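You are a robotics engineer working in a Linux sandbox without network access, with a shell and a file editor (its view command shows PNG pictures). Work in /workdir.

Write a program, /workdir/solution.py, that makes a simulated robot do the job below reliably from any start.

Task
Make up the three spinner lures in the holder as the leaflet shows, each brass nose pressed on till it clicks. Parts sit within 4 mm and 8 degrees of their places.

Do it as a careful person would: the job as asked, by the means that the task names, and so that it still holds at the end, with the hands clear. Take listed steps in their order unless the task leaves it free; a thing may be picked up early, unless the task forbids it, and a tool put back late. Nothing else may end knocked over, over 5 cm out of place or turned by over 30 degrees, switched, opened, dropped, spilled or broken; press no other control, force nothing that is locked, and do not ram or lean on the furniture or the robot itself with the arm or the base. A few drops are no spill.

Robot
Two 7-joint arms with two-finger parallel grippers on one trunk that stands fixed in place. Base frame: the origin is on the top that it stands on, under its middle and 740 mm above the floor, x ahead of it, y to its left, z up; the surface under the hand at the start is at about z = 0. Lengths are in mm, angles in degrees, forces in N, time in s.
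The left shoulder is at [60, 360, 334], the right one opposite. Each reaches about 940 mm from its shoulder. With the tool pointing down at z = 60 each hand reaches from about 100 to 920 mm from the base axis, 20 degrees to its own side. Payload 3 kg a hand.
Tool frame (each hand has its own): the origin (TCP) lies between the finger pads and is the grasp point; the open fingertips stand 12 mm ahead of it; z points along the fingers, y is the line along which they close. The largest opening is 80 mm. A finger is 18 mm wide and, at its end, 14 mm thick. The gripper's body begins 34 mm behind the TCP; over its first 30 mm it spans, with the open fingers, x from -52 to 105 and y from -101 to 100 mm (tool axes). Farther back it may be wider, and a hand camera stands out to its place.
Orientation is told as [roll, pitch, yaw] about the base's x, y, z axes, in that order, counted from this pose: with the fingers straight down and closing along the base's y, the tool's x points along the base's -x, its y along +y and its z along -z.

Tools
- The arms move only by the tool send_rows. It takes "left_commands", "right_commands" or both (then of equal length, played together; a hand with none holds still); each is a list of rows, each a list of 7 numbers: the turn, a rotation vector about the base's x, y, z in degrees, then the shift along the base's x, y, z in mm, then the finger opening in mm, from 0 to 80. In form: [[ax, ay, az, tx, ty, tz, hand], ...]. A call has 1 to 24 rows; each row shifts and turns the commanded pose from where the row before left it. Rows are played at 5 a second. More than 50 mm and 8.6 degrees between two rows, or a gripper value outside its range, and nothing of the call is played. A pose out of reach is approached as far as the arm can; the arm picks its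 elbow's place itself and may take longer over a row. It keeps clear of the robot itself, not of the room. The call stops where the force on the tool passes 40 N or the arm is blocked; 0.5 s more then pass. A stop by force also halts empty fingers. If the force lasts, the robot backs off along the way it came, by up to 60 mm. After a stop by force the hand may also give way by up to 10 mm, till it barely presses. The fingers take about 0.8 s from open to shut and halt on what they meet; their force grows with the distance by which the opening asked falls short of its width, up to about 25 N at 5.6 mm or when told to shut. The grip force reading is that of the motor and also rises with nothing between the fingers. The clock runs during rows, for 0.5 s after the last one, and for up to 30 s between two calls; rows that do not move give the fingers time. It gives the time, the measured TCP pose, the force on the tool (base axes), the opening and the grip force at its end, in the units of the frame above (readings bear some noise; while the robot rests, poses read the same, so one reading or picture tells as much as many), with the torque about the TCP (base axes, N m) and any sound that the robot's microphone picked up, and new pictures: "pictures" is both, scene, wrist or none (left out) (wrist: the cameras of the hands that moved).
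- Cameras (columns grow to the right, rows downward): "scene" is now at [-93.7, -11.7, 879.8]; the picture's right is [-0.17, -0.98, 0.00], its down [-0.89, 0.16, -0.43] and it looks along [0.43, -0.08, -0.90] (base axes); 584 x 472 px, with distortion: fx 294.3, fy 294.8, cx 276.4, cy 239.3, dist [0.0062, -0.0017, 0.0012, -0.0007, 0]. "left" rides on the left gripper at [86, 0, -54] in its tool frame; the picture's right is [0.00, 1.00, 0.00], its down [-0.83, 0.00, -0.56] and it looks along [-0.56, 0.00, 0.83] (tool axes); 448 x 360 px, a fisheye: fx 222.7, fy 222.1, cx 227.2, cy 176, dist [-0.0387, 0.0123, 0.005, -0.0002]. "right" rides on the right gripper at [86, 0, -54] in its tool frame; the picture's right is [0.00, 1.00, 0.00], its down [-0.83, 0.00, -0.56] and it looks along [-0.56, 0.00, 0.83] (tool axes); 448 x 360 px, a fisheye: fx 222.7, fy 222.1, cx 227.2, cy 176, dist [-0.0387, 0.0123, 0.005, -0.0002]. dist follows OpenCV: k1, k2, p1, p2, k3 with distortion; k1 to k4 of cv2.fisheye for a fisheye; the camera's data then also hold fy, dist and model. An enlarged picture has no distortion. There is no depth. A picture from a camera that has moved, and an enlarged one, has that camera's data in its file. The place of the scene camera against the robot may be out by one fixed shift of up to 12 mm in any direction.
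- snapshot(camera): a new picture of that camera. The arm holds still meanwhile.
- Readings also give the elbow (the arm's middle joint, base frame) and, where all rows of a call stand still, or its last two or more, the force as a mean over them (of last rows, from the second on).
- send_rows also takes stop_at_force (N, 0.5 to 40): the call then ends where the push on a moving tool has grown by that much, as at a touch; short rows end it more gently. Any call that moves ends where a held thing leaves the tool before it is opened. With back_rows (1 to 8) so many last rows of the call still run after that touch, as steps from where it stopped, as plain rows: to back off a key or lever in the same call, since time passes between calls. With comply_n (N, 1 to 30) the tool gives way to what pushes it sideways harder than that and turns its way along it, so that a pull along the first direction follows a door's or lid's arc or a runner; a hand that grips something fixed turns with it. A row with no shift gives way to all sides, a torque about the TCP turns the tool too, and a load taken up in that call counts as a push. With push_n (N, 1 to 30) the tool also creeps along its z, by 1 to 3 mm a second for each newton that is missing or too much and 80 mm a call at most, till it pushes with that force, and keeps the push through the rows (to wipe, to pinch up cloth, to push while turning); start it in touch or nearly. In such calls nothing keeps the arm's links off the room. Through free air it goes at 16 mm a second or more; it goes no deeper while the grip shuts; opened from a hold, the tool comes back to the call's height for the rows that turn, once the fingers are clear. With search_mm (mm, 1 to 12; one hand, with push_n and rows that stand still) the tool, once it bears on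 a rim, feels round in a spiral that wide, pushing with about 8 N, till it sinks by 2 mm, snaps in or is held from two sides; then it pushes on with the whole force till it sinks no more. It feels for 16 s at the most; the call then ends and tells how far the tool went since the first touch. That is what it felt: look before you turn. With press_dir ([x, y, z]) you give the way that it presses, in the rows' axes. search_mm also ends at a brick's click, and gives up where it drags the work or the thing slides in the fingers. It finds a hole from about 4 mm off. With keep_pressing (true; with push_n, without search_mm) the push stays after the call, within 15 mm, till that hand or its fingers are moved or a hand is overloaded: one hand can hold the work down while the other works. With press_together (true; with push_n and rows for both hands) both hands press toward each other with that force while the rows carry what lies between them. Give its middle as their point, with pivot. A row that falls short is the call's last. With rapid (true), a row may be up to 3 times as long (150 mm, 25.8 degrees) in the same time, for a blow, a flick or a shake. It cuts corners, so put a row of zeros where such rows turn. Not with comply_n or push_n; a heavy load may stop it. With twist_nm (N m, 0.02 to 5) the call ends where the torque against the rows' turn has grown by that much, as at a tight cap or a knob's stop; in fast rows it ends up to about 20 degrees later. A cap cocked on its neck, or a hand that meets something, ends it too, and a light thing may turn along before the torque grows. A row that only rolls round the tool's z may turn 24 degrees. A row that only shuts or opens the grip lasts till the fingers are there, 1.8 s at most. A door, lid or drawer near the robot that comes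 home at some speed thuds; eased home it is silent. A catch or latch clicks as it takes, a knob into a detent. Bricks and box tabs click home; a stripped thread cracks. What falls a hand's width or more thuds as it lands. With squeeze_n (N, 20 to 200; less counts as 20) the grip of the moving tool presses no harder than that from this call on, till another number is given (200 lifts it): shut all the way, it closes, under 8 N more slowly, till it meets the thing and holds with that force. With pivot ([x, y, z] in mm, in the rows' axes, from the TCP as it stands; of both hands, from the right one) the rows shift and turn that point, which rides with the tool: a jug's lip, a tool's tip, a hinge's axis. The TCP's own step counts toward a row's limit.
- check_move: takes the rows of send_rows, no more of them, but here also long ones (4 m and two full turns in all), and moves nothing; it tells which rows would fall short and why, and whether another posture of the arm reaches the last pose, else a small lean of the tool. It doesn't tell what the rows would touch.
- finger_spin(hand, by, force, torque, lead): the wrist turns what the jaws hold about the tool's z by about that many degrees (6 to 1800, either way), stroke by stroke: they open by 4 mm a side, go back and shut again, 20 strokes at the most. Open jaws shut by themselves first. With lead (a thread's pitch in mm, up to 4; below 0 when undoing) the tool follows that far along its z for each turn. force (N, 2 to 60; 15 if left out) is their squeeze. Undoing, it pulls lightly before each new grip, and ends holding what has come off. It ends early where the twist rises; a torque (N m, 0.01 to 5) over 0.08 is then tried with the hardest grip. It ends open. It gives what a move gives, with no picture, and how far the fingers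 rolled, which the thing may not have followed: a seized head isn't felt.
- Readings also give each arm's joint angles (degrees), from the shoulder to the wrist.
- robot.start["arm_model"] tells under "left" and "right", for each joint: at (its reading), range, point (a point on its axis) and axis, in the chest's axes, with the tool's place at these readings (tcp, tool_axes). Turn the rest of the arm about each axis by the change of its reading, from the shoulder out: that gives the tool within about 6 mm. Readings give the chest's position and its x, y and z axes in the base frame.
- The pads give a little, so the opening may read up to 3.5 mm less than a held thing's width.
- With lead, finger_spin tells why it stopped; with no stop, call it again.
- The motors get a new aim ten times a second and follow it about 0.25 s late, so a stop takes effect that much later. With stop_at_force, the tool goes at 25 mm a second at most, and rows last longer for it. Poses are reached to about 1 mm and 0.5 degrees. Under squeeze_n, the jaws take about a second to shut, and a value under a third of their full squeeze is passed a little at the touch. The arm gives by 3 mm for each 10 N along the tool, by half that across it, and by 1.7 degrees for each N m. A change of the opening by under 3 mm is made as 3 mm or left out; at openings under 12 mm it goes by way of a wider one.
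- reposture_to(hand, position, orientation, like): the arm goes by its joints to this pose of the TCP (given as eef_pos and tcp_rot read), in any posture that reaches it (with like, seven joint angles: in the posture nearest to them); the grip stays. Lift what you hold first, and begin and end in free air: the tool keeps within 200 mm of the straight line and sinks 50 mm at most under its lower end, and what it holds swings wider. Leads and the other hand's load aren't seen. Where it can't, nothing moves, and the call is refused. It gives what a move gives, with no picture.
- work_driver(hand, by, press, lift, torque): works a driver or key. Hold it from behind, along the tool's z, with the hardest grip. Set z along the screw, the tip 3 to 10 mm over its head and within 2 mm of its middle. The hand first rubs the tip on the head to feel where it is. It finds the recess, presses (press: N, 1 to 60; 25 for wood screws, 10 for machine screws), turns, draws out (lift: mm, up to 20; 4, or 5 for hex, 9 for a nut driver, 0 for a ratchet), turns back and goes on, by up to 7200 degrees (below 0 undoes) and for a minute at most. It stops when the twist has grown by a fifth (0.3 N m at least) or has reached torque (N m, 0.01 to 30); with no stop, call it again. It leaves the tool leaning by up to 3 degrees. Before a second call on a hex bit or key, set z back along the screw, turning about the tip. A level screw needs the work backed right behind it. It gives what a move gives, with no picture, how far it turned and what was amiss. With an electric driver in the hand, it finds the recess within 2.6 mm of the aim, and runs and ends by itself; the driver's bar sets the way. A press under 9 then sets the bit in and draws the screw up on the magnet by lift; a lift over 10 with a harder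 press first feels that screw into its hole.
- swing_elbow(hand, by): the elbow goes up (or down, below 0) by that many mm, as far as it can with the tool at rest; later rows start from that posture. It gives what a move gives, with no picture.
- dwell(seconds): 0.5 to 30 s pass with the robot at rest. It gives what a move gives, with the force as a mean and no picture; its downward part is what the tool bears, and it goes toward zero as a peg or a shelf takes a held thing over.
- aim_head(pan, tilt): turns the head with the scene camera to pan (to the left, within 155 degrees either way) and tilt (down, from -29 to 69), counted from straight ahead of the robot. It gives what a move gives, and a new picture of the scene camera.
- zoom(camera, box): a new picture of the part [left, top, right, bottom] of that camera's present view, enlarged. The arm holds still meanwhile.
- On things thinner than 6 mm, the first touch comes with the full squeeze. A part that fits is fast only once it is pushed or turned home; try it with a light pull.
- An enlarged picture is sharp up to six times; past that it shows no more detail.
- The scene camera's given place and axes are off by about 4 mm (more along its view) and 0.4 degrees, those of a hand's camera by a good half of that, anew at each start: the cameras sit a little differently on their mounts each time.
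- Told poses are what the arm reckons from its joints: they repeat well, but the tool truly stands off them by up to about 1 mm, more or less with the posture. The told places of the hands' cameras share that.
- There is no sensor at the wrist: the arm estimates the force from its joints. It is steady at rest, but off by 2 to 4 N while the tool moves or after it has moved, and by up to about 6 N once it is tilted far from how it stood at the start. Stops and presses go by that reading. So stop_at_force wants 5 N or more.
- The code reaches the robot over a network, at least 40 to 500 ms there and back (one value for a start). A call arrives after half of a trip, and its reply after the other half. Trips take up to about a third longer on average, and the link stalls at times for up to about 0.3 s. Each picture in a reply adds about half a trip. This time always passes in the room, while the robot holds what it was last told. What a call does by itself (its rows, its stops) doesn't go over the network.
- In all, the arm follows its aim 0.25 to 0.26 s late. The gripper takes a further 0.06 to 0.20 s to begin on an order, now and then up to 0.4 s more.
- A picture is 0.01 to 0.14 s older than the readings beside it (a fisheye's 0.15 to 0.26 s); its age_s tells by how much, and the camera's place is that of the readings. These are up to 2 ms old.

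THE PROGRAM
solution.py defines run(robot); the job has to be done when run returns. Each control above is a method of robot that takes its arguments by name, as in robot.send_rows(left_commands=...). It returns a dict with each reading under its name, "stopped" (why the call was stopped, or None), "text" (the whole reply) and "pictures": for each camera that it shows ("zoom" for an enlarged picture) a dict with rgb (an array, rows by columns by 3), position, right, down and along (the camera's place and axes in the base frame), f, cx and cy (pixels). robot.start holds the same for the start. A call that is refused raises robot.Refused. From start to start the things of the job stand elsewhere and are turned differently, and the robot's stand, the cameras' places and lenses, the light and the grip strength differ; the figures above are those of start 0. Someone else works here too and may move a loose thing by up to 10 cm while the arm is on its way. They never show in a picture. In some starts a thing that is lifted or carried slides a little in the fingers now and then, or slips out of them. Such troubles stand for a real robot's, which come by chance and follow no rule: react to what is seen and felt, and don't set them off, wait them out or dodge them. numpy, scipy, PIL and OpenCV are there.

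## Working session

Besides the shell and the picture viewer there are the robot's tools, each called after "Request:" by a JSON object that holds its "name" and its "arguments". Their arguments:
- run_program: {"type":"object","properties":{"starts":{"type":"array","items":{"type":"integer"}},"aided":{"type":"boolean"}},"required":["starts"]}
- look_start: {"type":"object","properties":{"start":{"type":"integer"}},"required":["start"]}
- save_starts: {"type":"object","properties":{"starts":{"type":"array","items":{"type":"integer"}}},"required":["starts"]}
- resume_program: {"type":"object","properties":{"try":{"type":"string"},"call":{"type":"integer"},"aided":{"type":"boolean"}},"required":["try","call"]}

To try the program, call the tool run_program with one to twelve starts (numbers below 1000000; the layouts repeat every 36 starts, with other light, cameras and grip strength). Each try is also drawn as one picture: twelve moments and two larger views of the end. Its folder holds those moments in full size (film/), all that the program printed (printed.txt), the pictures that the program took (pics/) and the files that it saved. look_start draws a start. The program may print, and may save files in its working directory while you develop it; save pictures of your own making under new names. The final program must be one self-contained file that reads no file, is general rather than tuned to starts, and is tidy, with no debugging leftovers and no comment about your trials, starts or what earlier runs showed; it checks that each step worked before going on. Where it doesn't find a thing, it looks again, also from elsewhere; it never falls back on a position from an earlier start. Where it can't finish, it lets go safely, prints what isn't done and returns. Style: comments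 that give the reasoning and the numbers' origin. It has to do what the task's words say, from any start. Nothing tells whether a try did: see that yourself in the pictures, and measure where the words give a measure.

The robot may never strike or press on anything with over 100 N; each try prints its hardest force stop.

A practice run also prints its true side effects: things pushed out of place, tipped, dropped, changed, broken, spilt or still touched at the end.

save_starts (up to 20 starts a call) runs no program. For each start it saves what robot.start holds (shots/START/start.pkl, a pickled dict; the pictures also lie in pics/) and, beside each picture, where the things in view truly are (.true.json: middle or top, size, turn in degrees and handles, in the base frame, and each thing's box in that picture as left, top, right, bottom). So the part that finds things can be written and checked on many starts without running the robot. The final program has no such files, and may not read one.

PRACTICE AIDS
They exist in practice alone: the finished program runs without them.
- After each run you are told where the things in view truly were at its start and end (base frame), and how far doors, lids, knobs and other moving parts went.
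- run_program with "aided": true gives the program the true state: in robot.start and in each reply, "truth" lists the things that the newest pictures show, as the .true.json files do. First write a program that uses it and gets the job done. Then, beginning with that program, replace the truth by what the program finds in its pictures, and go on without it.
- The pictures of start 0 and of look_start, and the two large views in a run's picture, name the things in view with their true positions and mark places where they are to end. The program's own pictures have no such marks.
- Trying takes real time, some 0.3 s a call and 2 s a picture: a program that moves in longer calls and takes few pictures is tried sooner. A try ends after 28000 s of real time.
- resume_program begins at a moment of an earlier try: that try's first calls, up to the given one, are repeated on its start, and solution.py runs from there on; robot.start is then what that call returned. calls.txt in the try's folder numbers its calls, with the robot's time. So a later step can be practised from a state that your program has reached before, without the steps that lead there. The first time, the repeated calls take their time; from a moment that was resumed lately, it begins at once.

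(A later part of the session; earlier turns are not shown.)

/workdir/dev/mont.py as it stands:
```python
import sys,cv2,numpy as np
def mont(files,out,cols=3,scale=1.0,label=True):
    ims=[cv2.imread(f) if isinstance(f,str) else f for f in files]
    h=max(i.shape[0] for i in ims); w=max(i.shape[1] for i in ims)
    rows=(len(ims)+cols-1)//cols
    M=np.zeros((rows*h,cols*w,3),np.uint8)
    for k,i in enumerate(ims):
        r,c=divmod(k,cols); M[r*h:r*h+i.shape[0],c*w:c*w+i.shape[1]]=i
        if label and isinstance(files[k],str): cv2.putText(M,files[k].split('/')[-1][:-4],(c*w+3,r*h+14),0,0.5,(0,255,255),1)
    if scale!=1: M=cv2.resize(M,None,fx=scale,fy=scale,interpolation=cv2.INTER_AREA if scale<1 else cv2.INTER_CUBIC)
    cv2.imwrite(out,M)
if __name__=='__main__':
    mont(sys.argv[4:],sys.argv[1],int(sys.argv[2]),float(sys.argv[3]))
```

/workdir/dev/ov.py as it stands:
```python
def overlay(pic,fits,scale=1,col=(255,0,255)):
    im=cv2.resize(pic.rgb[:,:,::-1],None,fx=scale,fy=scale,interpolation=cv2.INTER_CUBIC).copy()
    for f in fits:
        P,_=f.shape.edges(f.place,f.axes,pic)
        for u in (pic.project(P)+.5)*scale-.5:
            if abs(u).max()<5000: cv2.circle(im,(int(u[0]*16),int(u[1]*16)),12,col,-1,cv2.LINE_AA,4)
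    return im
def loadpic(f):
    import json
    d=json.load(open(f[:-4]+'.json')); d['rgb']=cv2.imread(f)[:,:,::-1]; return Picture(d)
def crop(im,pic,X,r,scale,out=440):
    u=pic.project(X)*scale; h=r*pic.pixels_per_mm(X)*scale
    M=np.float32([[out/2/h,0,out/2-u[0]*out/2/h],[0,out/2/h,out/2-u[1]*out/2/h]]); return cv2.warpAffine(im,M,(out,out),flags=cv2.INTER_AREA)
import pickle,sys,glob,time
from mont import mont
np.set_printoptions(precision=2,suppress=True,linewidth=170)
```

```bash
cd /workdir; cat src/k_job.py
```

```text
# ---------------------------------------------------------------------------------------------
# The job
# ---------------------------------------------------------------------------------------------

ATTEMPTS = 10  # for each part; shifting it counts as one

# Where to feel for the way in. A bore or a hole takes what is within 1 to 1.3 mm of its middle;
# pictures are least sure along the line of sight, which is the first coordinate here.
PECKS = [radius * heading(yaw) for radius, yaws in ((0, [0]), (1.6, (0, 180, 60, 240, 120, 300)), (3.2, (0, 180)),
                                                    (2.8, range(30, 360, 60)), (4.8, (0, 180))) for yaw in yaws]


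class Job:
    def __init__(self, robot):
        self.scout = Scout(robot)
        self.bench = self.scout.bench
        self.grip = None  # while a part is held

    @property
    def arm(self):
        return self.scout.active

    # Choosing

    def obstacles_later(self, arm, part, but=None):
        """What will stand round a part once the bodies are in the holder, `but` for one lure."""
        bodies = [other for other in self.scout.parts if other.shape is BODY]
        top = SEAT[NOSE] + 27 if part.shape is NOSE else WIRE_TIP
        lures = [lure for lure in self.scout.lures if lure is not but]
        return self.scout.obstacles(arm, [part, *bodies, *self.scout.placed()]) + [
            thing for lure in lures for thing in (post(lure.hole, 8, top), *self.blades(lure))]

    @staticmethod
    def blades(lure):
        return footprints(lure.parts[PROPELLER]) if PROPELLER in lure.parts else []

    def way_to_shift(self, part, arms, later=False):
        """The price and the best Grip or Drag for getting a part somewhere else, now or `later`."""
        then = {arm: self.obstacles_later(arm, part) for arm in arms}
        obstacles = then if later else {arm: self.scout.obstacles(arm, [part]) for arm in arms}
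        found = sorted((grip for arm in arms for grip in takings(arm, part, obstacles[arm], rough=True)),
                       key=lambda grip: grip.pose.price)
        plans = [(grip.pose.price + least_set_down(grip), grip) for grip in distinct(found)]
        # Dragging is less sure than a fair grip, and stands nothing up.
        extra = 60 + AGAIN * (not stands(part))
        if best(plans)[0] > extra + 20 and not (part.shape is BODY and stands(part)):
            plans += [(price + extra, drag) for arm in arms for price, drag in drags(arm, part, obstacles[arm], then[arm])]
        return best(plans)

    def choose(self, part, lure, arms, reluctance):
        """A Grip or Drag for the part, or None; and whether that takes it straight to the lure."""
        price, grip = best((grip.pose.price + pose.price, grip) for arm in arms for grip, pose in threadings(
            arm, takings(arm, part, self.scout.obstacles(arm, [part]), rough=False),
            lure, self.bench.holder, self.scout.obstacles(arm, lure.parts.values())))
        if price > reluctance:
            shifting_price, plan = self.way_to_shift(part, arms)
            if shifting_price + reluctance < price:
                return plan, False
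        return grip, True

    def spots(self, part, next_arm):
        """Places on the bench and the boards to put a part on for `next_arm`, the best first."""
        spots = self.bench.spot(*np.meshgrid(np.arange(-60, 320, 15.0), np.arange(60, 760, 15.0))).reshape(-1, 3)
        for board in self.bench.boards:
            spots[beside(self.bench.outline(board), spots) < -25, 2] = BOARD_TOP
        room = roominess(self.obstacles_later(self.arm, part) + self.scout.obstacles(self.arm), spots)
        cost = 100 * (1 - room) + 0.02 * level_distance(spots.T, self.arm.place)
        # An arm can turn and tilt its hand most freely at 350 to 530 from its base.
        for arm, weight in ((self.arm, 0.1), (next_arm, 0.25)):
            cost += weight * np.maximum(np.abs(level_distance(spots.T, arm.base) - 440) - 90, 0)
        chosen = []
        for index in np.argsort(cost):
            if len(chosen) < 6 and room[index] > 0.3 and all(level_distance(spots[index], spot) > 45 for spot in chosen):
                chosen.append(spots[index])
        return chosen

    def next_steps(self, arm, part):
        """The grips that would get a part further, each at the cost of all that follows from it."""
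        if not stands(part):
            options = [replace(grip, cost=grip.cost + least_set_down(grip)) for grip in grips(part, rough=True)]
            return [grip for grip in options if grip.cost < AGAIN] or options
        lure = self.lure_for(part)
        options, costs = grips(part, rough=False), {}
        for grip, pose in threadings(arm, options, lure, self.bench.holder, self.obstacles_later(arm, part, but=lure)):
            costs[grip.likeness] = min(costs.get(grip.likeness, np.inf), pose.price)
        return [replace(grip, cost=grip.cost + costs[grip.likeness]) for grip in options if grip.likeness in costs]

    def lure_for(self, part):
        lures = self.scout.lacking(part.shape) or self.scout.lures
        return min(lures, key=lambda lure: part.mismatch[PALETTE[part.shape][lure.mark]])

    def settings(self, spot, next_arm, steps):
        """Poses for putting the held part down on a spot, at a cost that includes the next step.

        `steps` keeps the grips for that step from one spot to the next.
        """
        arm, grip, found = self.arm, self.grip, []
        for tilt, offset, cost in set_downs(grip):
            moves = [(grip.opening, spot + turn(yaw * UP) @ offset, tool_axes(yaw, tilt), LIFT, cost) for yaw in YAWS]
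            poses = [pose for pose in rated(arm, self.scout.obstacles(arm), moves) if np.isfinite(pose.cost)]
            landings = [landed(grip.held.carried(pose.place, pose.axes), spot[2]) for pose in poses]
            if poses:
                if tilt not in steps:
                    steps[tilt] = self.next_steps(next_arm, landings[0])
                moves = [step.taking(landing) for landing in landings for step in steps[tilt]]
                costs = [pose.price for pose in rated(next_arm, self.obstacles_later(next_arm, grip.held), moves)]
                onward = np.reshape(costs, (len(poses), -1)).min(axis=1, initial=3 * AGAIN)
                found += [replace(pose, cost=pose.cost + more) for pose, more in zip(poses, onward)]
        return found

    # Handling

    def check_hold(self):
        if abs(self.arm.gap - self.grip.width) > min(2.5, 0.7 * self.grip.width):
            name = self.grip.held.shape.name
            if self.arm.gap > 0.6:
                raise Setback(f"the {name} has turned in the fingers")
            self.grip = None
            self.scout.clues.append(self.arm.place)
            raise Setback(f"the {name} is not in the fingers")

    def pick(self, part, grip):
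        arm, pose = grip.pose.arm, grip.pose
        self.scout.go([pose])
        arm.set_fingers(grip.opening)
        down = (arm.move(pose.place + 8 * UP, pose.axes, step=5, touch=8) and arm.move(pose.place, step=2, touch=7))
        if down:
            arm.trim(pose.place)
            arm.set_fingers(0)
        if not down or abs(arm.gap - grip.width) > min(2.5, 0.7 * grip.width):
            pose.shun()
            message = f"the fingers closed to {arm.gap} mm" if down else "the hand met something"
            arm.set_fingers(grip.opening)
            raise Setback(f"{message} in taking the {part.shape.name}")
        # Closing centres the part between the pads.
        held = part.seen_from(arm.place, arm.axes)
        self.grip = replace(grip, held=replace(held, place=held.place + [0, grip.held.middle[1] - held.middle[1], 0]))
        self.scout.parts.remove(part)
        arm.move(pose.place + LIFT * UP, step=10)
        self.check_hold()

    def let_go(self, z):
        """Open the fingers and rise to z. Returns where the part was left."""
        arm, grip, self.grip = self.arm, self.grip, None
        part = grip.held.carried(arm.place, arm.axes)
        arm.set_fingers(grip.opening)
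        arm.move(at_height(arm.aim, z), step=10)
        return part

    def put_down(self):
        """Put the held part where it can best be taken from again, standing if it can, or else back."""
        scout, arm, grip = self.scout, self.arm, self.grip
        for lure in scout.lures:
            lure.doubtful = False
        back = replace(grip.pose, cost=10 * AGAIN)
        steps = {next_arm: {} for next_arm in (scout.arms[0], arm)}
        spots = [(rank, spot, next_arm) for next_arm in steps for rank, spot in enumerate(self.spots(grip.held, next_arm))]
        poses = [back]
        for rank, spot, next_arm in sorted(spots, key=lambda entry: entry[0]):
            if min(pose.price for pose in poses) > least_set_down(grip) + 60 + 10 * rank:
                poses += self.settings(spot, next_arm, steps[next_arm])
        pose = scout.go(poses, grip.load)
        if arm.gap < 0.6:
            self.check_hold()
        if arm.move(pose.place + 12 * UP, pose.axes, step=5, touch=8):
            arm.move(pose.place, step=1.5, touch=5.5)
        part = self.let_go(pose.place[2] + LIFT)
        if pose.cost > 3 * AGAIN:
            # This leads nowhere, so the next try is to go differently.
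            pose.shun()
            grip.pose.shun()
        scout.parts.append(part if pose is back else landed(part, self.bench.ground(part.middle)))

    def drag(self, part, drag):
        scout, arm, pose = self.scout, drag.pose.arm, drag.pose
        scout.go([pose])
        pose.shun()  # should the part stay where it is, the next try is to go differently
        arm.set_fingers(0)
        if not arm.move(pose.place + 5 * UP, pose.axes, step=5, touch=8):
            raise Setback(f"the hand met something over the {part.shape.name}")
        arm.trim(pose.place + 5 * UP)
        if arm.move(arm.aim - 9 * UP, step=1, touch=5.5):
            raise Setback(f"the {part.shape.name} is not under the fingertips")
        # The arm gives by 0.3 mm for each newton, so this presses with about 4 N.
        arm.move(arm.aim - 1.2 * UP, loaded=True)
        arm.move(arm.aim + drag.shift, step=3, touch=14, loaded=True)
        arm.move(arm.place + LIFT * UP, step=5)
        scout.parts.remove(part)
        scout.parts.append(replace(part, place=part.place + at_height(arm.place - pose.place, 0)))

    def look_in_hand(self):
        """Measure how the part sits in the fingers now."""
        arm, held = self.arm, self.grip.held
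        expected = held.carried(arm.place, arm.axes)
        pictures = [arm.look(expected.middle + 10 * UP * (held.shape is BODY), 45 if held.shape is BODY else 28)]

        def hidden(points, _):
            local = (points - arm.place) @ arm.axes
            return (np.abs(local[:, 1]) > arm.gap / 2 - 0.5) & (local[:, 2] < 14)

        # One view tells little along its line of sight; a part is likelier to have slid down than aside.
        frame = np.c_[np.cross(arm.axes[:, 1], UP), arm.axes[:, 1], UP]
        shifts = np.array(list(itertools.product([0], (-1, -0.5, 0, 0.5, 1), np.arange(-12, 6, 0.5)))) @ frame.T
        sway = 0.7 if held.shape is BODY else 4
        guesses = [held.carried(arm.place, turn(k * 2.5 * sway * frame[:, 1]) @ arm.axes) for k in (0, -1, 1, -2, 2)]
        fits = [refine(guess, pictures, (0.4, 1.5, 3), (0.7, sway, 3), frame, hidden=hidden)
                for guess in (scan([guess], pictures, shifts, 0.5, hidden)[0] for guess in guesses)]
        fit = max(fits, key=lambda fit: fit.share + 0.08 * (fit is fits[0]))
        if fit.share > SURE:
            self.grip.held = fit.seen_from(arm.place, arm.axes)
        return self.grip.held.carried(arm.place, arm.axes)

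    def find_entry(self, lure):
        """Measure the tip of the lure's wire or, while it has none, the middle of its hole."""
        if not lure.parts:
            hole = find_hole(lure.hole, self.arm.look_twice(lure.hole, 30, 20))
            return hole and hole.place
        body = lure.parts[BODY]
        bare = max([HOLDER_TOP + 10] + [fit.points[:, 2].max() + 1 for fit in lure.parts.values() if fit is not body])
        pictures = self.arm.look_twice(at_height(body.place, (bare + WIRE_TIP) / 2), (WIRE_TIP - bare) / 2 + 15, 20)
        body = find_standing([replace(body, place=at_height(body.place, SEAT[BODY]))], pictures, lambda points, _: points[:, 2] < bare, 5)
        return body and body.place + 90 * body.axes[:, 2]

    def thread(self, lure):
        """Bring the held part onto the lure's wire, or a body into its hole, and let go."""
        scout, arm, grip = self.scout, self.arm, self.grip
        shape = grip.held.shape
        plans = threadings(arm, [grip], lure, self.bench.holder, scout.obstacles(arm, lure.parts.values()))
        pose = scout.go([pose for _, pose in plans], grip.load)
        hover = pose.place + pose.rise * UP
        release = grip.held.carried(pose.place, pose.axes).place[2]
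        self.check_hold()
        lure.doubtful = True
        entry = self.find_entry(lure)
        arm.move(hover, pose.axes)
        self.check_hold()
        part = self.look_in_hand()
        if entry is None or part.tilt > 12:
            pose.shun()
            raise Setback("the way in is not to be seen" if entry is None else f"the {shape.name} has turned in the fingers")
        axes = turn(part.tilt * unit(np.cross(part.axes[:, 2], UP))) @ pose.axes if part.tilt > 3 else pose.axes
        mouth, sight = axes @ grip.held.place, turn((yaw_of(axes[:, 1]) - 90) * UP)
        arm.heard.clear()
        for peck in PECKS:
            above = entry + sight @ peck + 3.5 * UP - mouth
            arm.move(above, axes, step=5)
            arm.trim(above)
            self.check_hold()
            if arm.move(arm.aim - 10 * UP, step=1, touch=5.5):
                break
            arm.move(at_height(arm.aim, above[2]), step=5)
        else:
            pose.shun()
            raise Setback(f"the {shape.name} does not go on")
        arm.move(at_height(arm.aim, release - mouth[2]), step=1 if shape is NOSE else 2, touch=7)
        if shape is NOSE:
            self.press(lure)
        self.check_seat(lure, self.let_go(max(hover[2], WIRE_TIP + 22) + 13 * (shape is NOSE)), close=True)
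        lure.doubtful = False

    def press(self, lure):
        """Push down on the nose, a millimetre at a time, until it clicks.

        The arm gives by 0.3 mm for each newton, so ten steps come to about 30 N. The nose itself
        has 1.2 mm to go: more means that it slides in the fingers.
        """
        arm, start = self.arm, self.arm.place[2]
        for _ in range(10):
            if any("snap" in sound or "click" in sound for sound in arm.heard) or start - arm.place[2] > 3:
                break
            arm.move(arm.aim - UP, loaded=True)
        lure.clicked = any("snap" in sound or "click" in sound for sound in arm.heard)
        arm.move(at_height(arm.aim, arm.place[2]), loaded=True)

    def press_with_fingertips(self, lure):
        """Press on the eye of a nose that the grip alone did not get home."""
        nose = lure.parts[NOSE]
        axes = [tool_axes(yaw) for yaw in YAWS]
        place = nose.place + (27 + 12) * UP
        pose = self.scout.go([pose for arm in self.scout.arms for pose in
                              arm.rate(self.scout.obstacles(arm, lure.parts.values()), [place] * len(axes), axes, 0, 15)])
        arm = pose.arm
        arm.set_fingers(0)
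        arm.trim(place + 15 * UP)
        arm.heard.clear()
        if not arm.move(arm.aim - 20 * UP, step=1, touch=5.5):
            self.press(lure)
        arm.move(place + 20 * UP, step=10)
        arm.set_fingers(20)
        self.check_seat(lure, nose)

    def check_seat(self, lure, part, close=False):
        """See that the part sits on the lure: from where the hand is, if `close`, then from elsewhere."""
        shape, known = part.shape, part.shape in lure.parts
        guess = Fit(shape, at_height(lure.hole, SEAT[shape]), turn(yaw_of(part.axes[:, 0]) * UP))
        guesses = [guess.turned(yaw * UP) for yaw in (range(0, 180, 10) if shape is PROPELLER else [0])]
        hidden = covered_by([self.bench.outline(self.bench.holder)], guess.place)
        middle, reach = (guess.place + 50 * UP, 50) if shape is BODY else (guess.middle, 34)
        lure.parts.setdefault(shape, guess)
        try:
            for here in (close, False):
                pictures = self.arm.look_twice(middle, reach, 20) if here else self.scout.glance(middle, reach, lure.parts[shape])[0]
                fit = find_standing(guesses, pictures, hidden, 4 + SEAT[shape] / 8, range(-4, 14), 1 if shape is BODY else 4)
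                if fit:
                    break
        finally:
            if not known:
                del lure.parts[shape]
        if not fit:
            raise Setback(f"the {shape.name} is not to be seen on the {MARKS[lure.mark]} lure")
        lure.parts[shape] = fit
        if abs(fit.place[2] - SEAT[shape]) > 3.5:
            lure.trouble = f"its {shape.name} sits {fit.place[2] - SEAT[shape]:+.0f} mm off its height"

    def recover(self):
        """After a setback: get the hand clear, and put down what it still holds."""
        arm = self.arm
        try:
            if arm and arm.place[2] < 135:
                arm.move(arm.place + LIFT * UP, arm.axes, step=10)
            if self.grip and arm.gap < 0.6:
                self.grip = None
            if self.grip:
                self.put_down()
        except Setback as setback:
            print(setback)

    # The steps

    def carry_out(self, part, plan):
        if isinstance(plan, Drag):
            self.drag(part, plan)
        else:
            self.pick(part, plan)
            self.put_down()

    def shift(self, part, plan):
        """Get a part out of the way."""
        part = self.scout.remeasure(part, plan.pose)
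        _, plan = self.way_to_shift(part, [plan.pose.arm])
        if plan is None:
            raise Setback(f"no room to take the {part.shape.name}")
        self.carry_out(part, plan)
        self.scout.remeasure(self.scout.parts[-1])

    def clear_holder(self):
        """Move away the parts that the wires would make hard to get at."""
        scout, left = self.scout, []
        for _ in range(ATTEMPTS):
            if scout.missing():
                self.attempt(scout.search_near)
            parts = [part for part in scout.parts if part.shape is not BODY and part not in left
                     and beside(self.bench.outline(self.bench.holder), part.middle) < 110]
            for part in parts:
                later, _ = self.way_to_shift(part, scout.arms, later=True)
                now, plan = self.way_to_shift(part, scout.arms) if later > 45 else (np.inf, None)
                if now + 20 < later:
                    print(f"moving the {part.colour} {part.shape.name} away from the holder")
                    self.attempt(self.shift, part, plan)
                    break
                left.append(part)
            else:
                return

    def make_room(self, part):
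        for other in sorted(self.scout.parts, key=lambda other: level_distance(other.middle, part.middle)):
            if other is not part and level_distance(other.middle, part.middle) < 110:
                _, plan = self.way_to_shift(other, self.scout.arms)
                if plan:
                    return self.shift(other, plan)
        raise Setback(f"no room to take the {part.colour} {part.shape.name}")

    def advance(self, shape, lure, attempt):
        """Do the next thing toward getting such a part onto the lure."""
        scout = self.scout
        if shape in lure.parts:
            return self.press_with_fingertips(lure)
        if lure.doubtful:
            # A part that left the fingers over the lure may have found its own way.
            lure.doubtful = False
            return self.check_seat(lure, Fit(shape, lure.hole, self.bench.holder.axes))
        part, reluctance = scout.find(shape, lure), 70 + 25 * attempt
        plan, _ = self.choose(part, lure, scout.arms, reluctance)
        if plan is None:
            return self.make_room(part)
        part = scout.remeasure(part, plan.pose)
        if part not in scout.choices(shape, lure):
            return
        plan, direct = self.choose(part, lure, [plan.pose.arm], reluctance)
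        if plan and direct:
            self.pick(part, plan)
            self.thread(lure)
        elif plan:
            self.carry_out(part, plan)

    def attempt(self, action, *arguments):
        """Run a step. Returns what went wrong, if anything."""
        try:
            if self.grip:
                self.put_down()
            action(*arguments)
        except Setback as setback:
            print(setback)
            self.recover()
            return setback

    def do(self):
        scout = self.scout
        for step in (scout.set_up, scout.take_stock, scout.correct_head, self.clear_holder):
            if all(self.attempt(step) for _ in range(3)) and not scout.lures:
                return
        for (shape, _, colours), lure in itertools.product(LEAFLET, scout.lures):
            setbacks = []
            for attempt in itertools.count():
                if lure.trouble or shape in lure.parts and (lure.clicked or shape is not NOSE):
                    break
                if attempt == ATTEMPTS or sum(isinstance(setback, Lost) for setback in setbacks) == 2:
                    lure.trouble = str(setbacks[-1]) if setbacks else f"its {shape.name} could not be fitted"
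                else:
                    setbacks += filter(None, [self.attempt(self.advance, shape, lure, attempt)])
            if not lure.trouble:
                print(f"{MARKS[lure.mark]} lure: {colours[lure.mark]} {shape.name} in place")


def run(robot):
    job = Job(robot)
    job.do()
    job.attempt(job.scout.park)
    for lure in job.scout.lures:
        print(f"The {MARKS[lure.mark]} lure is " + (f"not done: {lure.trouble}." if lure.trouble else "done."))
    if not job.scout.lures:
        print("No lure is done: the holder could not be measured.")
```

```bash
cd /workdir; ls runs | tail -12; cat dev/lg.sh dev/hook.py dev/lib.py; cat dev/sv.py; ls dev; df -h . | tail -1
```

```text
021_start146
021_start149
021_start152
021_start154
022_start180
022_start181
022_start183
022_start187
022_start188
022_start194
022_start197
022_start199
#!/bin/sh
# usage: lg.sh RUN lo hi
awk -v lo=$2 -v hi=$3 '{n=substr($1,2)+0; if(n>=lo && n<=hi) print}' /workdir/runs/$1/log.txt | sed 's/share //; s/stopped in row/row/; s/ ([a-z]* hand): the force on the tool changed.*\[(/ [(/; s/array(//g; s/  */ /g; s/\[ /[/g; s/\.0* / /g' | cut -c1-${4:-190}


# ======================= development hooks (not part of the final program) =======================
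import pickle, time, builtins, traceback
np.set_printoptions(precision=2, suppress=True, linewidth=200)
CAP = 1500; LOG = open('log.txt', 'w'); STATE = dict(n=0, t=0, truth={}, img=0); SAVE = []
def log(*a): LOG.write('[%d %.0fs] ' % (STATE['n'], STATE['t']) + ' '.join(map(str, a)) + '\n'); LOG.flush()
def print(*a):
    log('PRINT', *a)
    if 'in place' not in str(a[0]) and 'moving the' not in str(a[0]): builtins.print(*a)
def enc(p): return dict(png=cv2.imencode('.png', p.rgb)[1], eye=p.eye, axes=p.axes, focal=p.focal, centre=p.centre)
class Spy:
    def __init__(s, robot): s.r = robot; s.start = robot.start; s.Refused = robot.Refused
    def __getattr__(s, k):
        def f(**kw):
            if STATE['n'] > CAP: raise SystemExit('call cap')
            r = getattr(s.r, k)(**kw); STATE['n'] += 1; STATE['t'] = r.get('t', STATE['t'])
            if r.get('truth') is not None and r.get('pictures'): STATE['truth'] = r['truth']
            if r.get('stopped'): log('   stopped:', r['stopped'][:90], [(sd, r[sd + '_eef_pos'], r[sd + '_contact_force']) for sd in ('left', 'right') if sd + '_commands' in kw or kw.get('hand') == sd])
            if r.get('heard'): log('   heard:', r['heard'])
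            return r
        return f
def near_truth(fit):
    T = [t for t in STATE['truth'] or [] if fit.shape.name.split()[-1] in t['name'] and 'board' not in t['name']]
    c = fit.place + fit.axes[:, 2] * fit.shape.points[:, 2].max() / 2
    if not T: return None
    t = min(T, key=lambda t: np.linalg.norm(t['centre'] - c)); return t['name'], c - t['centre'], t['tilt']
def desc(fit):
    if fit is None: return 'None'
    return '%s %s share %.2f at %s tilt %.1f yaw %.0f | %s' % (fit.colour if fit.mismatch else '', fit.shape.name, fit.share, fit.place, fit.tilt, yaw_of(fit.axes[:, 0]), near_truth(fit))
def pdesc(p): return '%s cost %.0f room %.1f yaw %.0f tilt %.0f at %s q %s' % (p.arm.side, p.cost, p.room, yaw_of(p.axes[:, 1]) - 90, np.degrees(np.arctan2(p.axes[2, 0], -p.axes[2, 2])), p.place, np.round(p.posture))
import collections; RECENT = collections.deque(maxlen=2)
def keep(kind, fit, count, **more):
    SAVE.append(dict(kind=kind, n=STATE['n'], pics=[enc(p) for p in list(RECENT)[-count:]], truth=STATE['truth'],
                     fit=fit and (fit.shape.name, fit.place, fit.axes, fit.share), **more))
def wrap(owner, name, before=None, after=None):
    old = getattr(owner, name) if owner else globals()[name]
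    def f(*a, **k):
        t = time.process_time()
        if before: before(*a, **k)
        r = old(*a, **k)
        if after: after(r, time.process_time() - t, *a, **k)
        return r
    setattr(owner, name, f) if owner else globals().__setitem__(name, f)
wrap(Arm, 'look', after=lambda r, t, *a, **k: RECENT.append(r))
wrap(Scout, 'calibrate', after=lambda r, t, s, arm: log('calibrated', arm.side, len(r), arm.camera_error, s.bench.holder.place, '%.0fs' % t))
wrap(Scout, 'correct_head', after=lambda r, t, s: log('head', s.bench.camera_error, len(s.sightings), 'rack', s.bench.rack.place, 'boards', [b.place for b in s.bench.boards]))
wrap(Scout, 'read_marks', after=lambda r, t, s, p: log('lures', [(l.mark, l.hole) for l in s.lures]))
wrap(Scout, 'survey', before=lambda s: log('SURVEY')); wrap(Scout, 'sweep', before=lambda s, p: log('SWEEP', len(p)))
wrap(Scout, 'inspect', after=lambda r, t, s, place, *a, **k: (log(' inspect', s.active.side, 'nw', np.round([place @ s.bench.inward, place @ s.bench.along]), desc(r), '%.0fs' % t), keep('inspect', r, 2, place=place)))
wrap(Job, 'choose', after=lambda r, t, *a: log(' choose', r[1], r[0] and (getattr(r[0], 'opening', 'DRAG'), pdesc(r[0].pose)), '%.0fs' % t))
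wrap(Job, 'pick', before=lambda s, part, g: log(' pick', part.shape.name, g.opening, pdesc(g.pose)), after=lambda r, t, s, *a: log('  gap', s.arm.gap, 'held', s.grip.held.place))
_held = {}
wrap(Job, 'look_in_hand', before=lambda s: _held.update(h=s.grip.held),
     after=lambda r, t, s: (log('  in hand', desc(r), 'moved', s.grip.held.middle - _held['h'].middle, 'gap', s.arm.gap, 'fitted' if s.grip.held is not _held['h'] else 'NOFIT'),
                            keep('hand', r, 1, held=(_held['h'].place, _held['h'].axes), tool=(s.arm.place, s.arm.axes), gap=s.arm.gap)))
wrap(Job, 'find_entry', after=lambda r, t, s, lure: (log('  entry', None if r is None else r - lure.hole, s.arm.side, np.round(s.arm.posture), 'tilt %.0f' % np.degrees(np.arctan2(s.arm.axes[2, 0], -s.arm.axes[2, 2]))), keep('entry', None, 2, entry=r, hole=lure.hole, stack=len(lure.parts))))
wrap(None, 'find_standing', after=lambda r, t, g, *a, **k: (log('   upright', desc(r)), keep('upright', r, 2, guess=(g[0].shape.name, g[0].place, g[0].axes))) if len(a) > 3 else log('   up share', r and round(r.share, 2)))
wrap(Job, 'let_go', before=lambda s, z: log('  let go at', s.arm.place, 'F', s.arm.force, 'gap', s.arm.gap, 'tilt %.0f' % np.degrees(np.arctan2(s.arm.axes[2, 0], -s.arm.axes[2, 2])), 'part', s.grip.held.carried(s.arm.place, s.arm.axes).place, 'tilt %.0f' % s.grip.held.carried(s.arm.place, s.arm.axes).tilt))
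wrap(Job, 'press', after=lambda r, t, s, lure: log('  pressed', lure.clicked, s.arm.place))
wrap(Job, 'drag', before=lambda s, part, d: log(' drag', desc(part), 'by', d.shift, pdesc(d.pose)), after=lambda r, t, s, *a: log('  dragged to', s.scout.parts[-1].middle))
_move = Arm.move
def _m(s, place, axes=None, step=30.0, touch=None, loaded=False):
    r = _move(s, place, axes, step, touch, loaded)
    if loaded: log('    loaded aim', s.aim, 'at', s.place, 'F', s.force, 'gap', s.gap)
    return r
Arm.move = _m
_run = run
def run(robot):
    try: _run(Spy(robot))
    except SystemExit: log('CAP'); builtins.print('CAP')
    except Exception: log(traceback.format_exc()); raise
    finally: pickle.dump(SAVE, open('save.pkl', 'wb')); log('cpu %.0f' % time.process_time(), 'MB', __import__('resource').getrusage(0).ru_maxrss // 1000)

_travel = Arm.travel
def _t(s, obstacles, goal, load=()):
    try: _travel(s, obstacles, goal, load)
    except Setback as e: log('   travel:', e, np.round(s.posture), np.round(goal)); raise
Arm.travel = _t
import pickle,sys,glob,time,json,os
sys.path.insert(0,'/workdir/dev')
import numpy as np
from mont import mont
np.set_printoptions(precision=2,suppress=True,linewidth=170)
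exec(''.join(open(f).read() for f in sorted(glob.glob('/workdir/src/*.py')))); exec(open('/workdir/dev/ov.py').read())
def dec(d):
    p=object.__new__(Picture); p.rgb=cv2.imdecode(d['png'],1); p.eye,p.axes,p.focal,p.centre=d['eye'],d['axes'],d['focal'],d['centre']; p.fisheye=False; p.edge_maps={}; return p
class FakeRobot:
    Refused=RuntimeError
    def __init__(s,start): s.start=dict(start); s.start['pictures']={k:dict(rgb=np.zeros((360,448,3),np.uint8),position=[0,0,0],right=[1,0,0],down=[0,1,0],along=[0,0,1],f=222,cx=224,cy=180) for k in('left','right')}
def loadrun(d,cls=None):
    D=pickle.load(open(d+'/data.pkl','rb')); r=FakeRobot(D['start']); b=(cls or Bench)(r)
    b.tiles=[dec(t) for t in D['tiles']]; b.holder=Fit(HOLDER,*D['holder']); b.rack=Fit(RACK,*D['rack']); b.boards=[Fit(BOARD,*x) for x in D['boards']]; b.leaflet=D['leaf']
    return D,r,b
exec(open('/workdir/dev/lib.py').read())
SH={s.name:s for s in (BODY,BIG_BEAD,SMALL_BEAD,PROPELLER,NOSE)}
def load(d): return pickle.load(open(d+'/save.pkl','rb'))
def fit_of(e): return e['fit'] and Fit(SH[e['fit'][0]],e['fit'][1],e['fit'][2],e['fit'][3])
if __name__=='__main__':
    S=load(sys.argv[1]); lo,hi=int(sys.argv[2]),int(sys.argv[3]); kinds=sys.argv[4].split(',') if len(sys.argv)>4 else None
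    ims=[]
    for e in S:
        if lo<=e['n']<=hi and (not kinds or e['kind'] in kinds):
            for p in e['pics']:
                p=dec(p); f=fit_of(e); im=overlay(p,[f] if f else []); cv2.putText(im,'%d %s'%(e['n'],e['kind']),(4,18),0,.6,(0,255,255),2); ims.append(im)
    mont(ims[:20],'/workdir/v/m.png',5 if len(ims)>8 else 4,.7 if len(ims)>8 else .85)
both.sh
cal.pkl
cam.py
d1.py
d2.py
data.py
draw.py
ed.py
f1.py
hook.py
lg.sh
lib.py
lite.pkl
mont.py
off.py
ov.py
s1.py
s2.py
sim.py
src_021
st.py
sv.py
t1.py
t10.py
t11.py
t12.py
t2.py
t20.py
t21.py
t3.py
t4.py
t5.py
t6.py
t7.py
t8.py
t9.py
world0.pkl
world1.pkl
/dev/vda        252G  3.6G   78G   5% /
```

```bash
cd /workdir; for s in 187 194 199; do echo == $s; cat runs/022_start$s/printed.txt | cut -c1-160 | head -70; done
```

```text
== 187
the big bead is no longer where it was
the big bead is no longer where it was
no arm finds a way there
the left arm fell short
the left arm fell short
the big bead is no longer where it was
numpy/_core/fromnumeric.py:3860: RuntimeWarning: Mean of empty sl
  return _methods._mean(a, axis=axis, dtype=dtype,
numpy/_core/_methods.py:136: RuntimeWarning: invalid value encoun
  ret = um.true_divide(
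the nose is not in the fingers
no clear way for the right arm
the right arm fell short
no clear way for the right arm
no clear way for the right arm
no clear way for the right arm
no clear way for the right arm
no clear way for the right arm
no clear way for the right arm
no clear way for the right arm
no clear way for the right arm
no clear way for the right arm
The yellow lure is done.
The green lure is not done: the big bead is no longer where it was.
The blue lure is not done: no clear way for the right arm.
== 194
the small bead is no longer where it was
the small bead is no longer where it was
the propeller is no longer where it was
no arm finds a way there
the fingers closed to 12.5 mm in taking the propeller
the fingers closed to 0.2 mm in taking the nose
no room to take the brass nose
no room to take the brass nose
no room to take the brass nose
no room to take the brass nose
no room to take the brass nose
no room to take the brass nose
no room to take the brass nose
no room to take the brass nose
no room to take the brass nose
no room to take the brass nose
no room to take the brass nose
no room to take the brass nose
no room to take the brass nose
no room to take the brass nose
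no room to take the brass nose
no room to take the brass nose
no room to take the brass nose
no room to take the brass nose
no room to take the brass nose
no room to take the brass nose
no room to take the brass nose
no room to take the brass nose
no room to take the brass nose
no room to take the brass nose
no room to take the brass nose
no room to take the brass nose
no room to take the brass nose
no room to take the brass nose
The yellow lure is not done: no room to take the brass nose.
The green lure is not done: no room to take the brass nose.
The blue lure is not done: no room to take the brass nose.
== 199
the nose is no longer where it was
the yellow small bead is nowhere to be seen
the yellow small bead is nowhere to be seen
numpy/_core/fromnumeric.py:3860: RuntimeWarning: Mean of empty sl
  return _methods._mean(a, axis=axis, dtype=dtype,
numpy/_core/_methods.py:136: RuntimeWarning: invalid value encoun
  ret = um.true_divide(
The yellow lure is done.
The green lure is done.
The blue lure is not done: the yellow small bead is nowhere to be seen.
```

```bash
cd /workdir; grep -n -E "PRINT|travel:|drag|SURVEY|SWEEP|heard" runs/022_start187/log.txt | sed 's/  */ /g' | cut -c1-210 | grep -v "in place" | tail -62
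```

```text
14:[93 171s] travel: the left arm refuses the way [ 67. 12. 4. 121. -1. 47. -49.] [ 77. 36. -0. 110. 0. 34. -43.]
28:[167 335s] SWEEP 0
29:[167 335s] PRINT moving the gold propeller away from the holder
35:[193 396s] SWEEP 0
36:[193 396s] PRINT moving the orange big bead away from the holder
38:[199 412s] drag orange big bead share 0.83 at [ 318.13 -244.04 7.8 ] tilt 90.0 yaw 30 | ('big orange bead', array([-0.32, 0.05, 0.8 ]), 90) by [-42.5 -73.61 0. ] left cost 31 room 4.4 yaw -45 tilt 0 at [ 309
42:[209 440s] dragged to [ 269.83 -308.22 7.8 ]
43:[212 449s] travel: the left arm refuses the way [ 68. 28. 4. 99. -2. 53. -108.] [ 73. 47. -0. 89. 0. 44. -108.]
44:[213 453s] travel: the left arm refuses the way [ 71. 21. 0. 90. -0. 69. -109.] [69. 46. 0. 92. 22. 42. 82.]
46:[219 463s] PRINT the big bead is no longer where it was
47:[220 466s] SWEEP 1
50:[238 499s] PRINT moving the orange big bead away from the holder
52:[248 528s] drag orange big bead share 0.81 at [ 303.19 -242.01 7.79] tilt 90.0 yaw 42 | ('big orange bead', array([-1.16, 0.76, 0.79]), 90) by [-22. -82.1 0. ] left cost 11 room 8.9 yaw -225 tilt 0 at [ 307.
56:[256 553s] dragged to [ 283.09 -326.21 7.79]
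58:[261 560s] PRINT the big bead is no longer where it was
59:[262 562s] SWEEP 1
60:[264 567s] travel: the left arm refuses the way [ 64. 28. 3. 78. 11. 65. -57.] [ 72. 38. -0. 82. 0. 60. -18.]
64:[290 616s] PRINT moving the orange big bead away from the holder
67:[300 640s] travel: the left arm refuses the way [ 76. 26. -7. 104. 4. 50. 106.] [ 81. 44. -9. 99. -29. 39. 106.]
68:[300 640s] PRINT no arm finds a way there
69:[300 640s] SWEEP 0
70:[300 640s] PRINT moving the orange big bead away from the holder
71:[301 646s] travel: the left arm refuses the way [ 73. 34. -2. 102. -11. 45. 14.] [ 73. 42. 0. 99. -24. 39. -80.]
72:[303 651s] PRINT the left arm fell short
73:[304 652s] PRINT the left arm fell short
74:[304 652s] SWEEP 0
75:[304 652s] PRINT moving the orange big bead away from the holder
82:[333 709s] SWEEP 0
150:[561 1125s] PRINT the big bead is no longer where it was
151:[562 1128s] SWEEP 1
280:[946 1880s] heard: snap
293:[973 1933s] travel: the right arm stopped (right hand): the held thing left the tool; the commanded pose is now the measured one [ 57. 7. -0. 154. 51. 33. -141.] [ 58. 10. -0. 153. 62. 34. -150.]
294:[973 1933s] travel: no clear way for the right arm [ 57. 7. -0. 154. 51. 33. -141.] [ 69. 13. 6. 148. -42. 43. -204.]
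295:[981 1953s] PRINT the nose is not in the fingers
297:[982 1956s] travel: no clear way for the right arm [ 141. 10. -75. 153. -149. 4. -188.] [-60. -10. 0. 125. 0. 65. 0.]
298:[982 1956s] PRINT no clear way for the right arm
299:[983 1958s] PRINT the right arm fell short
301:[983 1958s] travel: no clear way for the right arm [ 164. 15. -94. 150. -163. -4. -168.] [-60. -10. 0. 125. 0. 65. 0.]
302:[983 1958s] PRINT no clear way for the right arm
304:[983 1958s] travel: no clear way for the right arm [ 164. 15. -94. 150. -163. -4. -168.] [-60. -10. 0. 125. 0. 65. 0.]
305:[983 1958s] PRINT no clear way for the right arm
307:[983 1958s] travel: no clear way for the right arm [ 164. 15. -94. 150. -163. -4. -168.] [-60. -10. 0. 125. 0. 65. 0.]
308:[983 1958s] PRINT no clear way for the right arm
310:[983 1958s] travel: no clear way for the right arm [ 164. 15. -94. 150. -163. -4. -168.] [-60. -10. 0. 125. 0. 65. 0.]
311:[983 1958s] PRINT no clear way for the right arm
313:[983 1958s] travel: no clear way for the right arm [ 164. 15. -94. 150. -163. -4. -168.] [-60. -10. 0. 125. 0. 65. 0.]
314:[983 1958s] PRINT no clear way for the right arm
316:[983 1958s] travel: no clear way for the right arm [ 164. 15. -94. 150. -163. -4. -168.] [-60. -10. 0. 125. 0. 65. 0.]
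317:[983 1958s] PRINT no clear way for the right arm
319:[983 1958s] travel: no clear way for the right arm [ 164. 15. -94. 150. -163. -4. -168.] [-60. -10. 0. 125. 0. 65. 0.]
320:[983 1958s] PRINT no clear way for the right arm
322:[983 1958s] travel: no clear way for the right arm [ 164. 15. -94. 150. -163. -4. -168.] [-60. -10. 0. 125. 0. 65. 0.]
323:[983 1958s] PRINT no clear way for the right arm
324:[983 1958s] travel: no clear way for the right arm [ 164. 15. -94. 150. -163. -4. -168.] [-60. -10. 0. 125. 0. 65. 0.]
325:[983 1958s] PRINT no clear way for the right arm
326:[983 1958s] PRINT The yellow lure is done.
327:[983 1958s] PRINT The green lure is not done: the big bead is no longer where it was.
328:[983 1958s] PRINT The blue lure is not done: no clear way for the right arm.
```

```bash
cd /workdir; dev/lg.sh 022_start187 960 984 260 | head -20; sed -n '968,990p' runs/022_start187/calls.txt | cut -c1-330; ls runs/022_start187 runs/022_start187/film; dev/lg.sh 022_start187 300 335 250; dev/lg.sh 022_start187 540 620 220
```

```text
[962 1907s] inspect right nw [-42 636.] brass nose 0.83 at [426.66 -487.5 18.35] tilt 90 yaw 42 | ('brass nose', [0.74, -0.47, 0.35]), 90) 2s
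[962 1907s] choose False (24.7, 'right cost 39 room 8.4 yaw -228 tilt 50 at [416.75 -476.36 28.11] q [-10 10 -0 160 -135 42 -9.]') 0s
[962 1907s] pick nose 24.7 right cost 39 room 8.4 yaw -228 tilt 50 at [416.75 -476.36 28.11] q [-10 10 -0 160 -135 42 -9.]
[970 1924s] gap 12 held [1.72 0.04 17.15]
[973 1933s] stopped: stopped (right hand): the held thing left the tool; the commanded pose is now the measured [('right', [237.1, -37.8, 79.5], [0.0, -1.3, -2.4])]
[973 1933s] travel: the right arm stopped (right hand): the held thing left the tool; the commanded pose is now the measured one [57 7 -0 154 51 33 -141.] [58 10 -0 153 62 34 -150.]
[973 1933s] travel: no clear way for the right arm [57 7 -0 154 51 33 -141.] [69 13 6 148 -42 43 -204.]
[981 1953s] PRINT the nose is not in the fingers
[982 1956s] choose False (24.7, 'left cost 35 room 15 yaw -122 tilt -24 at [147.58 118.22 16.12] q [72 2 1 170 113 20 -161.]') 0s
[982 1956s] travel: no clear way for the right arm [141 10 -75 153 -149 4 -188.] [-60 -10 0 125 0 65 0.]
[982 1956s] PRINT no clear way for the right arm
[983 1958s] PRINT the right arm fell short
[983 1958s] choose False (24.7, 'left cost 35 room 15 yaw -122 tilt -24 at [147.58 118.22 16.12] q [72 2 1 170 113 20 -161.]') 0s
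[983 1958s] travel: no clear way for the right arm [164 15 -94 150 -163 -4 -168.] [-60 -10 0 125 0 65 0.]
[983 1958s] PRINT no clear way for the right arm
[983 1958s] choose False (24.7, 'left cost 35 room 15 yaw -122 tilt -24 at [147.58 118.22 16.12] q [72 2 1 170 113 20 -161.]') 0s
[983 1958s] travel: no clear way for the right arm [164 15 -94 150 -163 -4 -168.] [-60 -10 0 125 0 65 0.]
[983 1958s] PRINT no clear way for the right arm
[983 1958s] choose False (24.7, 'left cost 35 room 15 yaw -122 tilt -24 at [147.58 118.22 16.12] q [72 2 1 170 113 20 -161.]') 0s
[983 1958s] travel: no clear way for the right arm [164 15 -94 150 -163 -4 -168.] [-60 -10 0 125 0 65 0.]
968 1920.2 s send_rows
969 1921.9 s send_rows
970 1924.2 s send_rows
971 1928.0 s reposture_to
972 1930.7 s reposture_to
973 1933.2 s reposture_to
974 1936.3 s reposture_to
975 1938.9 s reposture_to
976 1941.1 s reposture_to
977 1943.7 s reposture_to
978 1946.8 s reposture_to
979 1949.2 s reposture_to
980 1950.9 s reposture_to
981 1952.7 s reposture_to
982 1956.0 s send_rows
983 1958.5 s send_rows
runs/022_start187:
calls.txt
film
film.png
log.txt
pics
printed.txt
save.pkl
solution.py

runs/022_start187/film:
00_0s.png
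01_47s.png
02_100s.png
03_166s.png
04_278s.png
05_459s.png
06_705s.png
07_872s.png
08_1072s.png
09_1322s.png
10_1630s.png
11_1959s.png
[300 640s] travel: the left arm refuses the way [76 26 -7 104 4 50 106.] [81 44 -9 99 -29 39 106.]
[300 640s] PRINT no arm finds a way there
[300 640s] SWEEP 0
[300 640s] PRINT moving the orange big bead away from the holder
[301 646s] travel: the left arm refuses the way [73 34 -2 102 -11 45 14.] [73 42 0 99 -24 39 -80.]
[303 651s] PRINT the left arm fell short
[304 652s] PRINT the left arm fell short
[304 652s] SWEEP 0
[304 652s] PRINT moving the orange big bead away from the holder
[314 670s] inspect right nw [22 401.] orange big bead 0.86 at [293.6 -269.74 7.8 ] tilt 90 yaw 99 | ('big orange bead', [0.5 , 0.42, 0.8 ]), 90) 1s
[314 670s] pick big bead 21.6 right cost 48 room 5 yaw 9 tilt 24 at [300.5 -268.58 16.12] q [20 4 -0 165 7 35 3.]
[322 687s] gap 14 held [2.75 0.02 10.42]
[326 700s] stopped: row 11 [('right', [545.4, -351.0, 19.6], [0.1, -0.2, -2.1])]
[326 700s] let go at [545.4 -351 19.6] F [0.1 -0.2 -2.1] gap 14 tilt 0 part [548.2 -351.05 9.19] tilt 66
[333 709s] inspect right nw [135 631.] orange big bead 0.95 at [546.02 -349.66 7.8 ] tilt 90 yaw 100 | ('big orange bead', [0.13, 0.13, 0.8 ]), 90) 1s
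[333 709s] SWEEP 0
[333 709s] choose True (14.1, 'right cost 19 room 12 yaw 75 tilt -24 at [512.12 -189.01 72 ] q [21 12 -0 143 62 22 -112.]') 1s
[541 1080s] inspect right nw [133 629.] orange big bead 0.95 at [546.05 -349.82 7.8 ] tilt 90 yaw -80 | ('big orange bead', [0.16, -0.05, 0.8 ]), 90) 1s
[541 1080s] choose False (27.6, 'right cost 16 room 15 yaw -170 tilt -30 at [539.16 -351.05 16.39] q [2 31 0 117 -4 62 -185.]') 0s
[541 1080s] pick big bead 27.6 right cost 16 room 15 yaw -170 tilt -30 at [539.16 -351.05 16.39] q [2 31 0 117 -4 62 -185.]
[547 1093s] gap 14 held [10.24 -0.02 3.93]
[552 1108s] let go at [549.4 -349.6 16 ] F [0.4 -0.8 0.6] gap 14 tilt 50 part [539.79 -349.66 21.28] tilt 170
[554 1112s] choose True (27.6, 'right cost 10 room 15 yaw -180 tilt -12 at [541.05 -349.63 15.11] q [1 24 0 132 0 37 -179.]') 0s
[561 1125s] inspect right nw [135 630.] None 1s
[561 1125s] PRINT the big bead is no longer where it was
[562 1128s] SWEEP 1
[569 1138s] inspect right nw [170 611.] white small bead 0.98 at [552.92 -311.44 0 ] tilt 0 yaw 0 | ('small white bead', [0.92, -0.44, -0.5 ]), 0) 5s
[574 1149s] inspect right nw [155 648.] orange big bead 0.90 at [568.04 -349.07 0 ] tilt 0 yaw 0 | ('big orange bead', [1.04, -0.07, 0 ]), 180) 5s
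[574 1149s] choose True (27.6, 'right cost 12 room 15 yaw -255 tilt -12 at [568.04 -349.07 15.11] q [0 25 -0 131 25 29 -127.]') 1s
[579 1160s] inspect right nw [155 648.] orange big bead 0.90 at [567.66 -347.54 0.66] tilt 7 yaw 1 | ('big orange bead', [0.84, 0.63, 0.61]), 180) 1s
[579 1160s] choose False (27.6, 'right cost 12 room 15 yaw -258 tilt -12 at [567.84 -348.37 15.11] q [1 25 -0 132 26 28 -125.]') 0s
[579 1160s] pick big bead 27.6 right cost 12 room 15 yaw -258 tilt -12 at [567.84 -348.37 15.11] q [1 25 -0 132 26 28 -125.]
[587 1176s] gap 14.8 held [1.96 0.01 14.24]
[590 1185s] stopped: row 11 [('right', [583.4, -370.9, 15.2], [1.7, 0.2, -1.0])]
[590 1185s] let go at [583.4 -370.9 15.2] F [1.7 0.2 -1 ] gap 14.8 tilt -5 part [583.62 -371.58 0.84] tilt 0
[592 1189s] choose True (27.6, 'right cost 12 room 15 yaw -270 tilt -12 at [583.6 -371.56 15.11] q [-2 26 -0 130 27 27 -117.]') 0s
[597 1195s] inspect right nw [150 675.] orange big bead 0.85 at [585.05 -372.72 0.63] tilt 6.7 yaw -1 | None 1s
[597 1195s] choose False (27.6, 'right cost 12 room 15 yaw 87 tilt -12 at [585 -373.53 15.11] q [-2 26 -0 130 28 27 -114.]') 0s
[597 1195s] pick big bead 27.6 right cost 12 room 15 yaw 87 tilt -12 at [585 -373.53 15.11] q [-2 26 -0 130 28 27 -114.]
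[603 1208s] gap 14.3 held [2.03 -0.01 14.16]
[606 1218s] stopped: row 11 [('right', [583.6, -370.6, 15.2], [1.1, -1.4, 0.7])]
[606 1218s] let go at [583.6 -370.6 15.2] F [1.1 -1.4 0.7] gap 14.3 tilt -5 part [583.83 -371.31 0.92] tilt 0
[608 1222s] choose True (27.6, 'right cost 12 room 15 yaw -270 tilt -12 at [583.8 -371.28 15.11] q [-2 26 -0 130 27 27 -117.]') 1s
[613 1228s] inspect right nw [150 675.] orange big bead 0.87 at [585.04 -370.85 0.65] tilt 6.9 yaw -1 | None 1s
[613 1228s] choose False (27.6, 'right cost 12 room 15 yaw -269 tilt -12 at [585.06 -371.68 15.11] q [-2 26 -0 129 27 28 -117.]') 0s
[613 1228s] pick big bead 27.6 right cost 12 room 15 yaw -269 tilt -12 at [585.06 -371.68 15.11] q [-2 26 -0 129 27 28 -117.]
[619 1241s] gap 14.8 held [2.11 -0 14.53]
```

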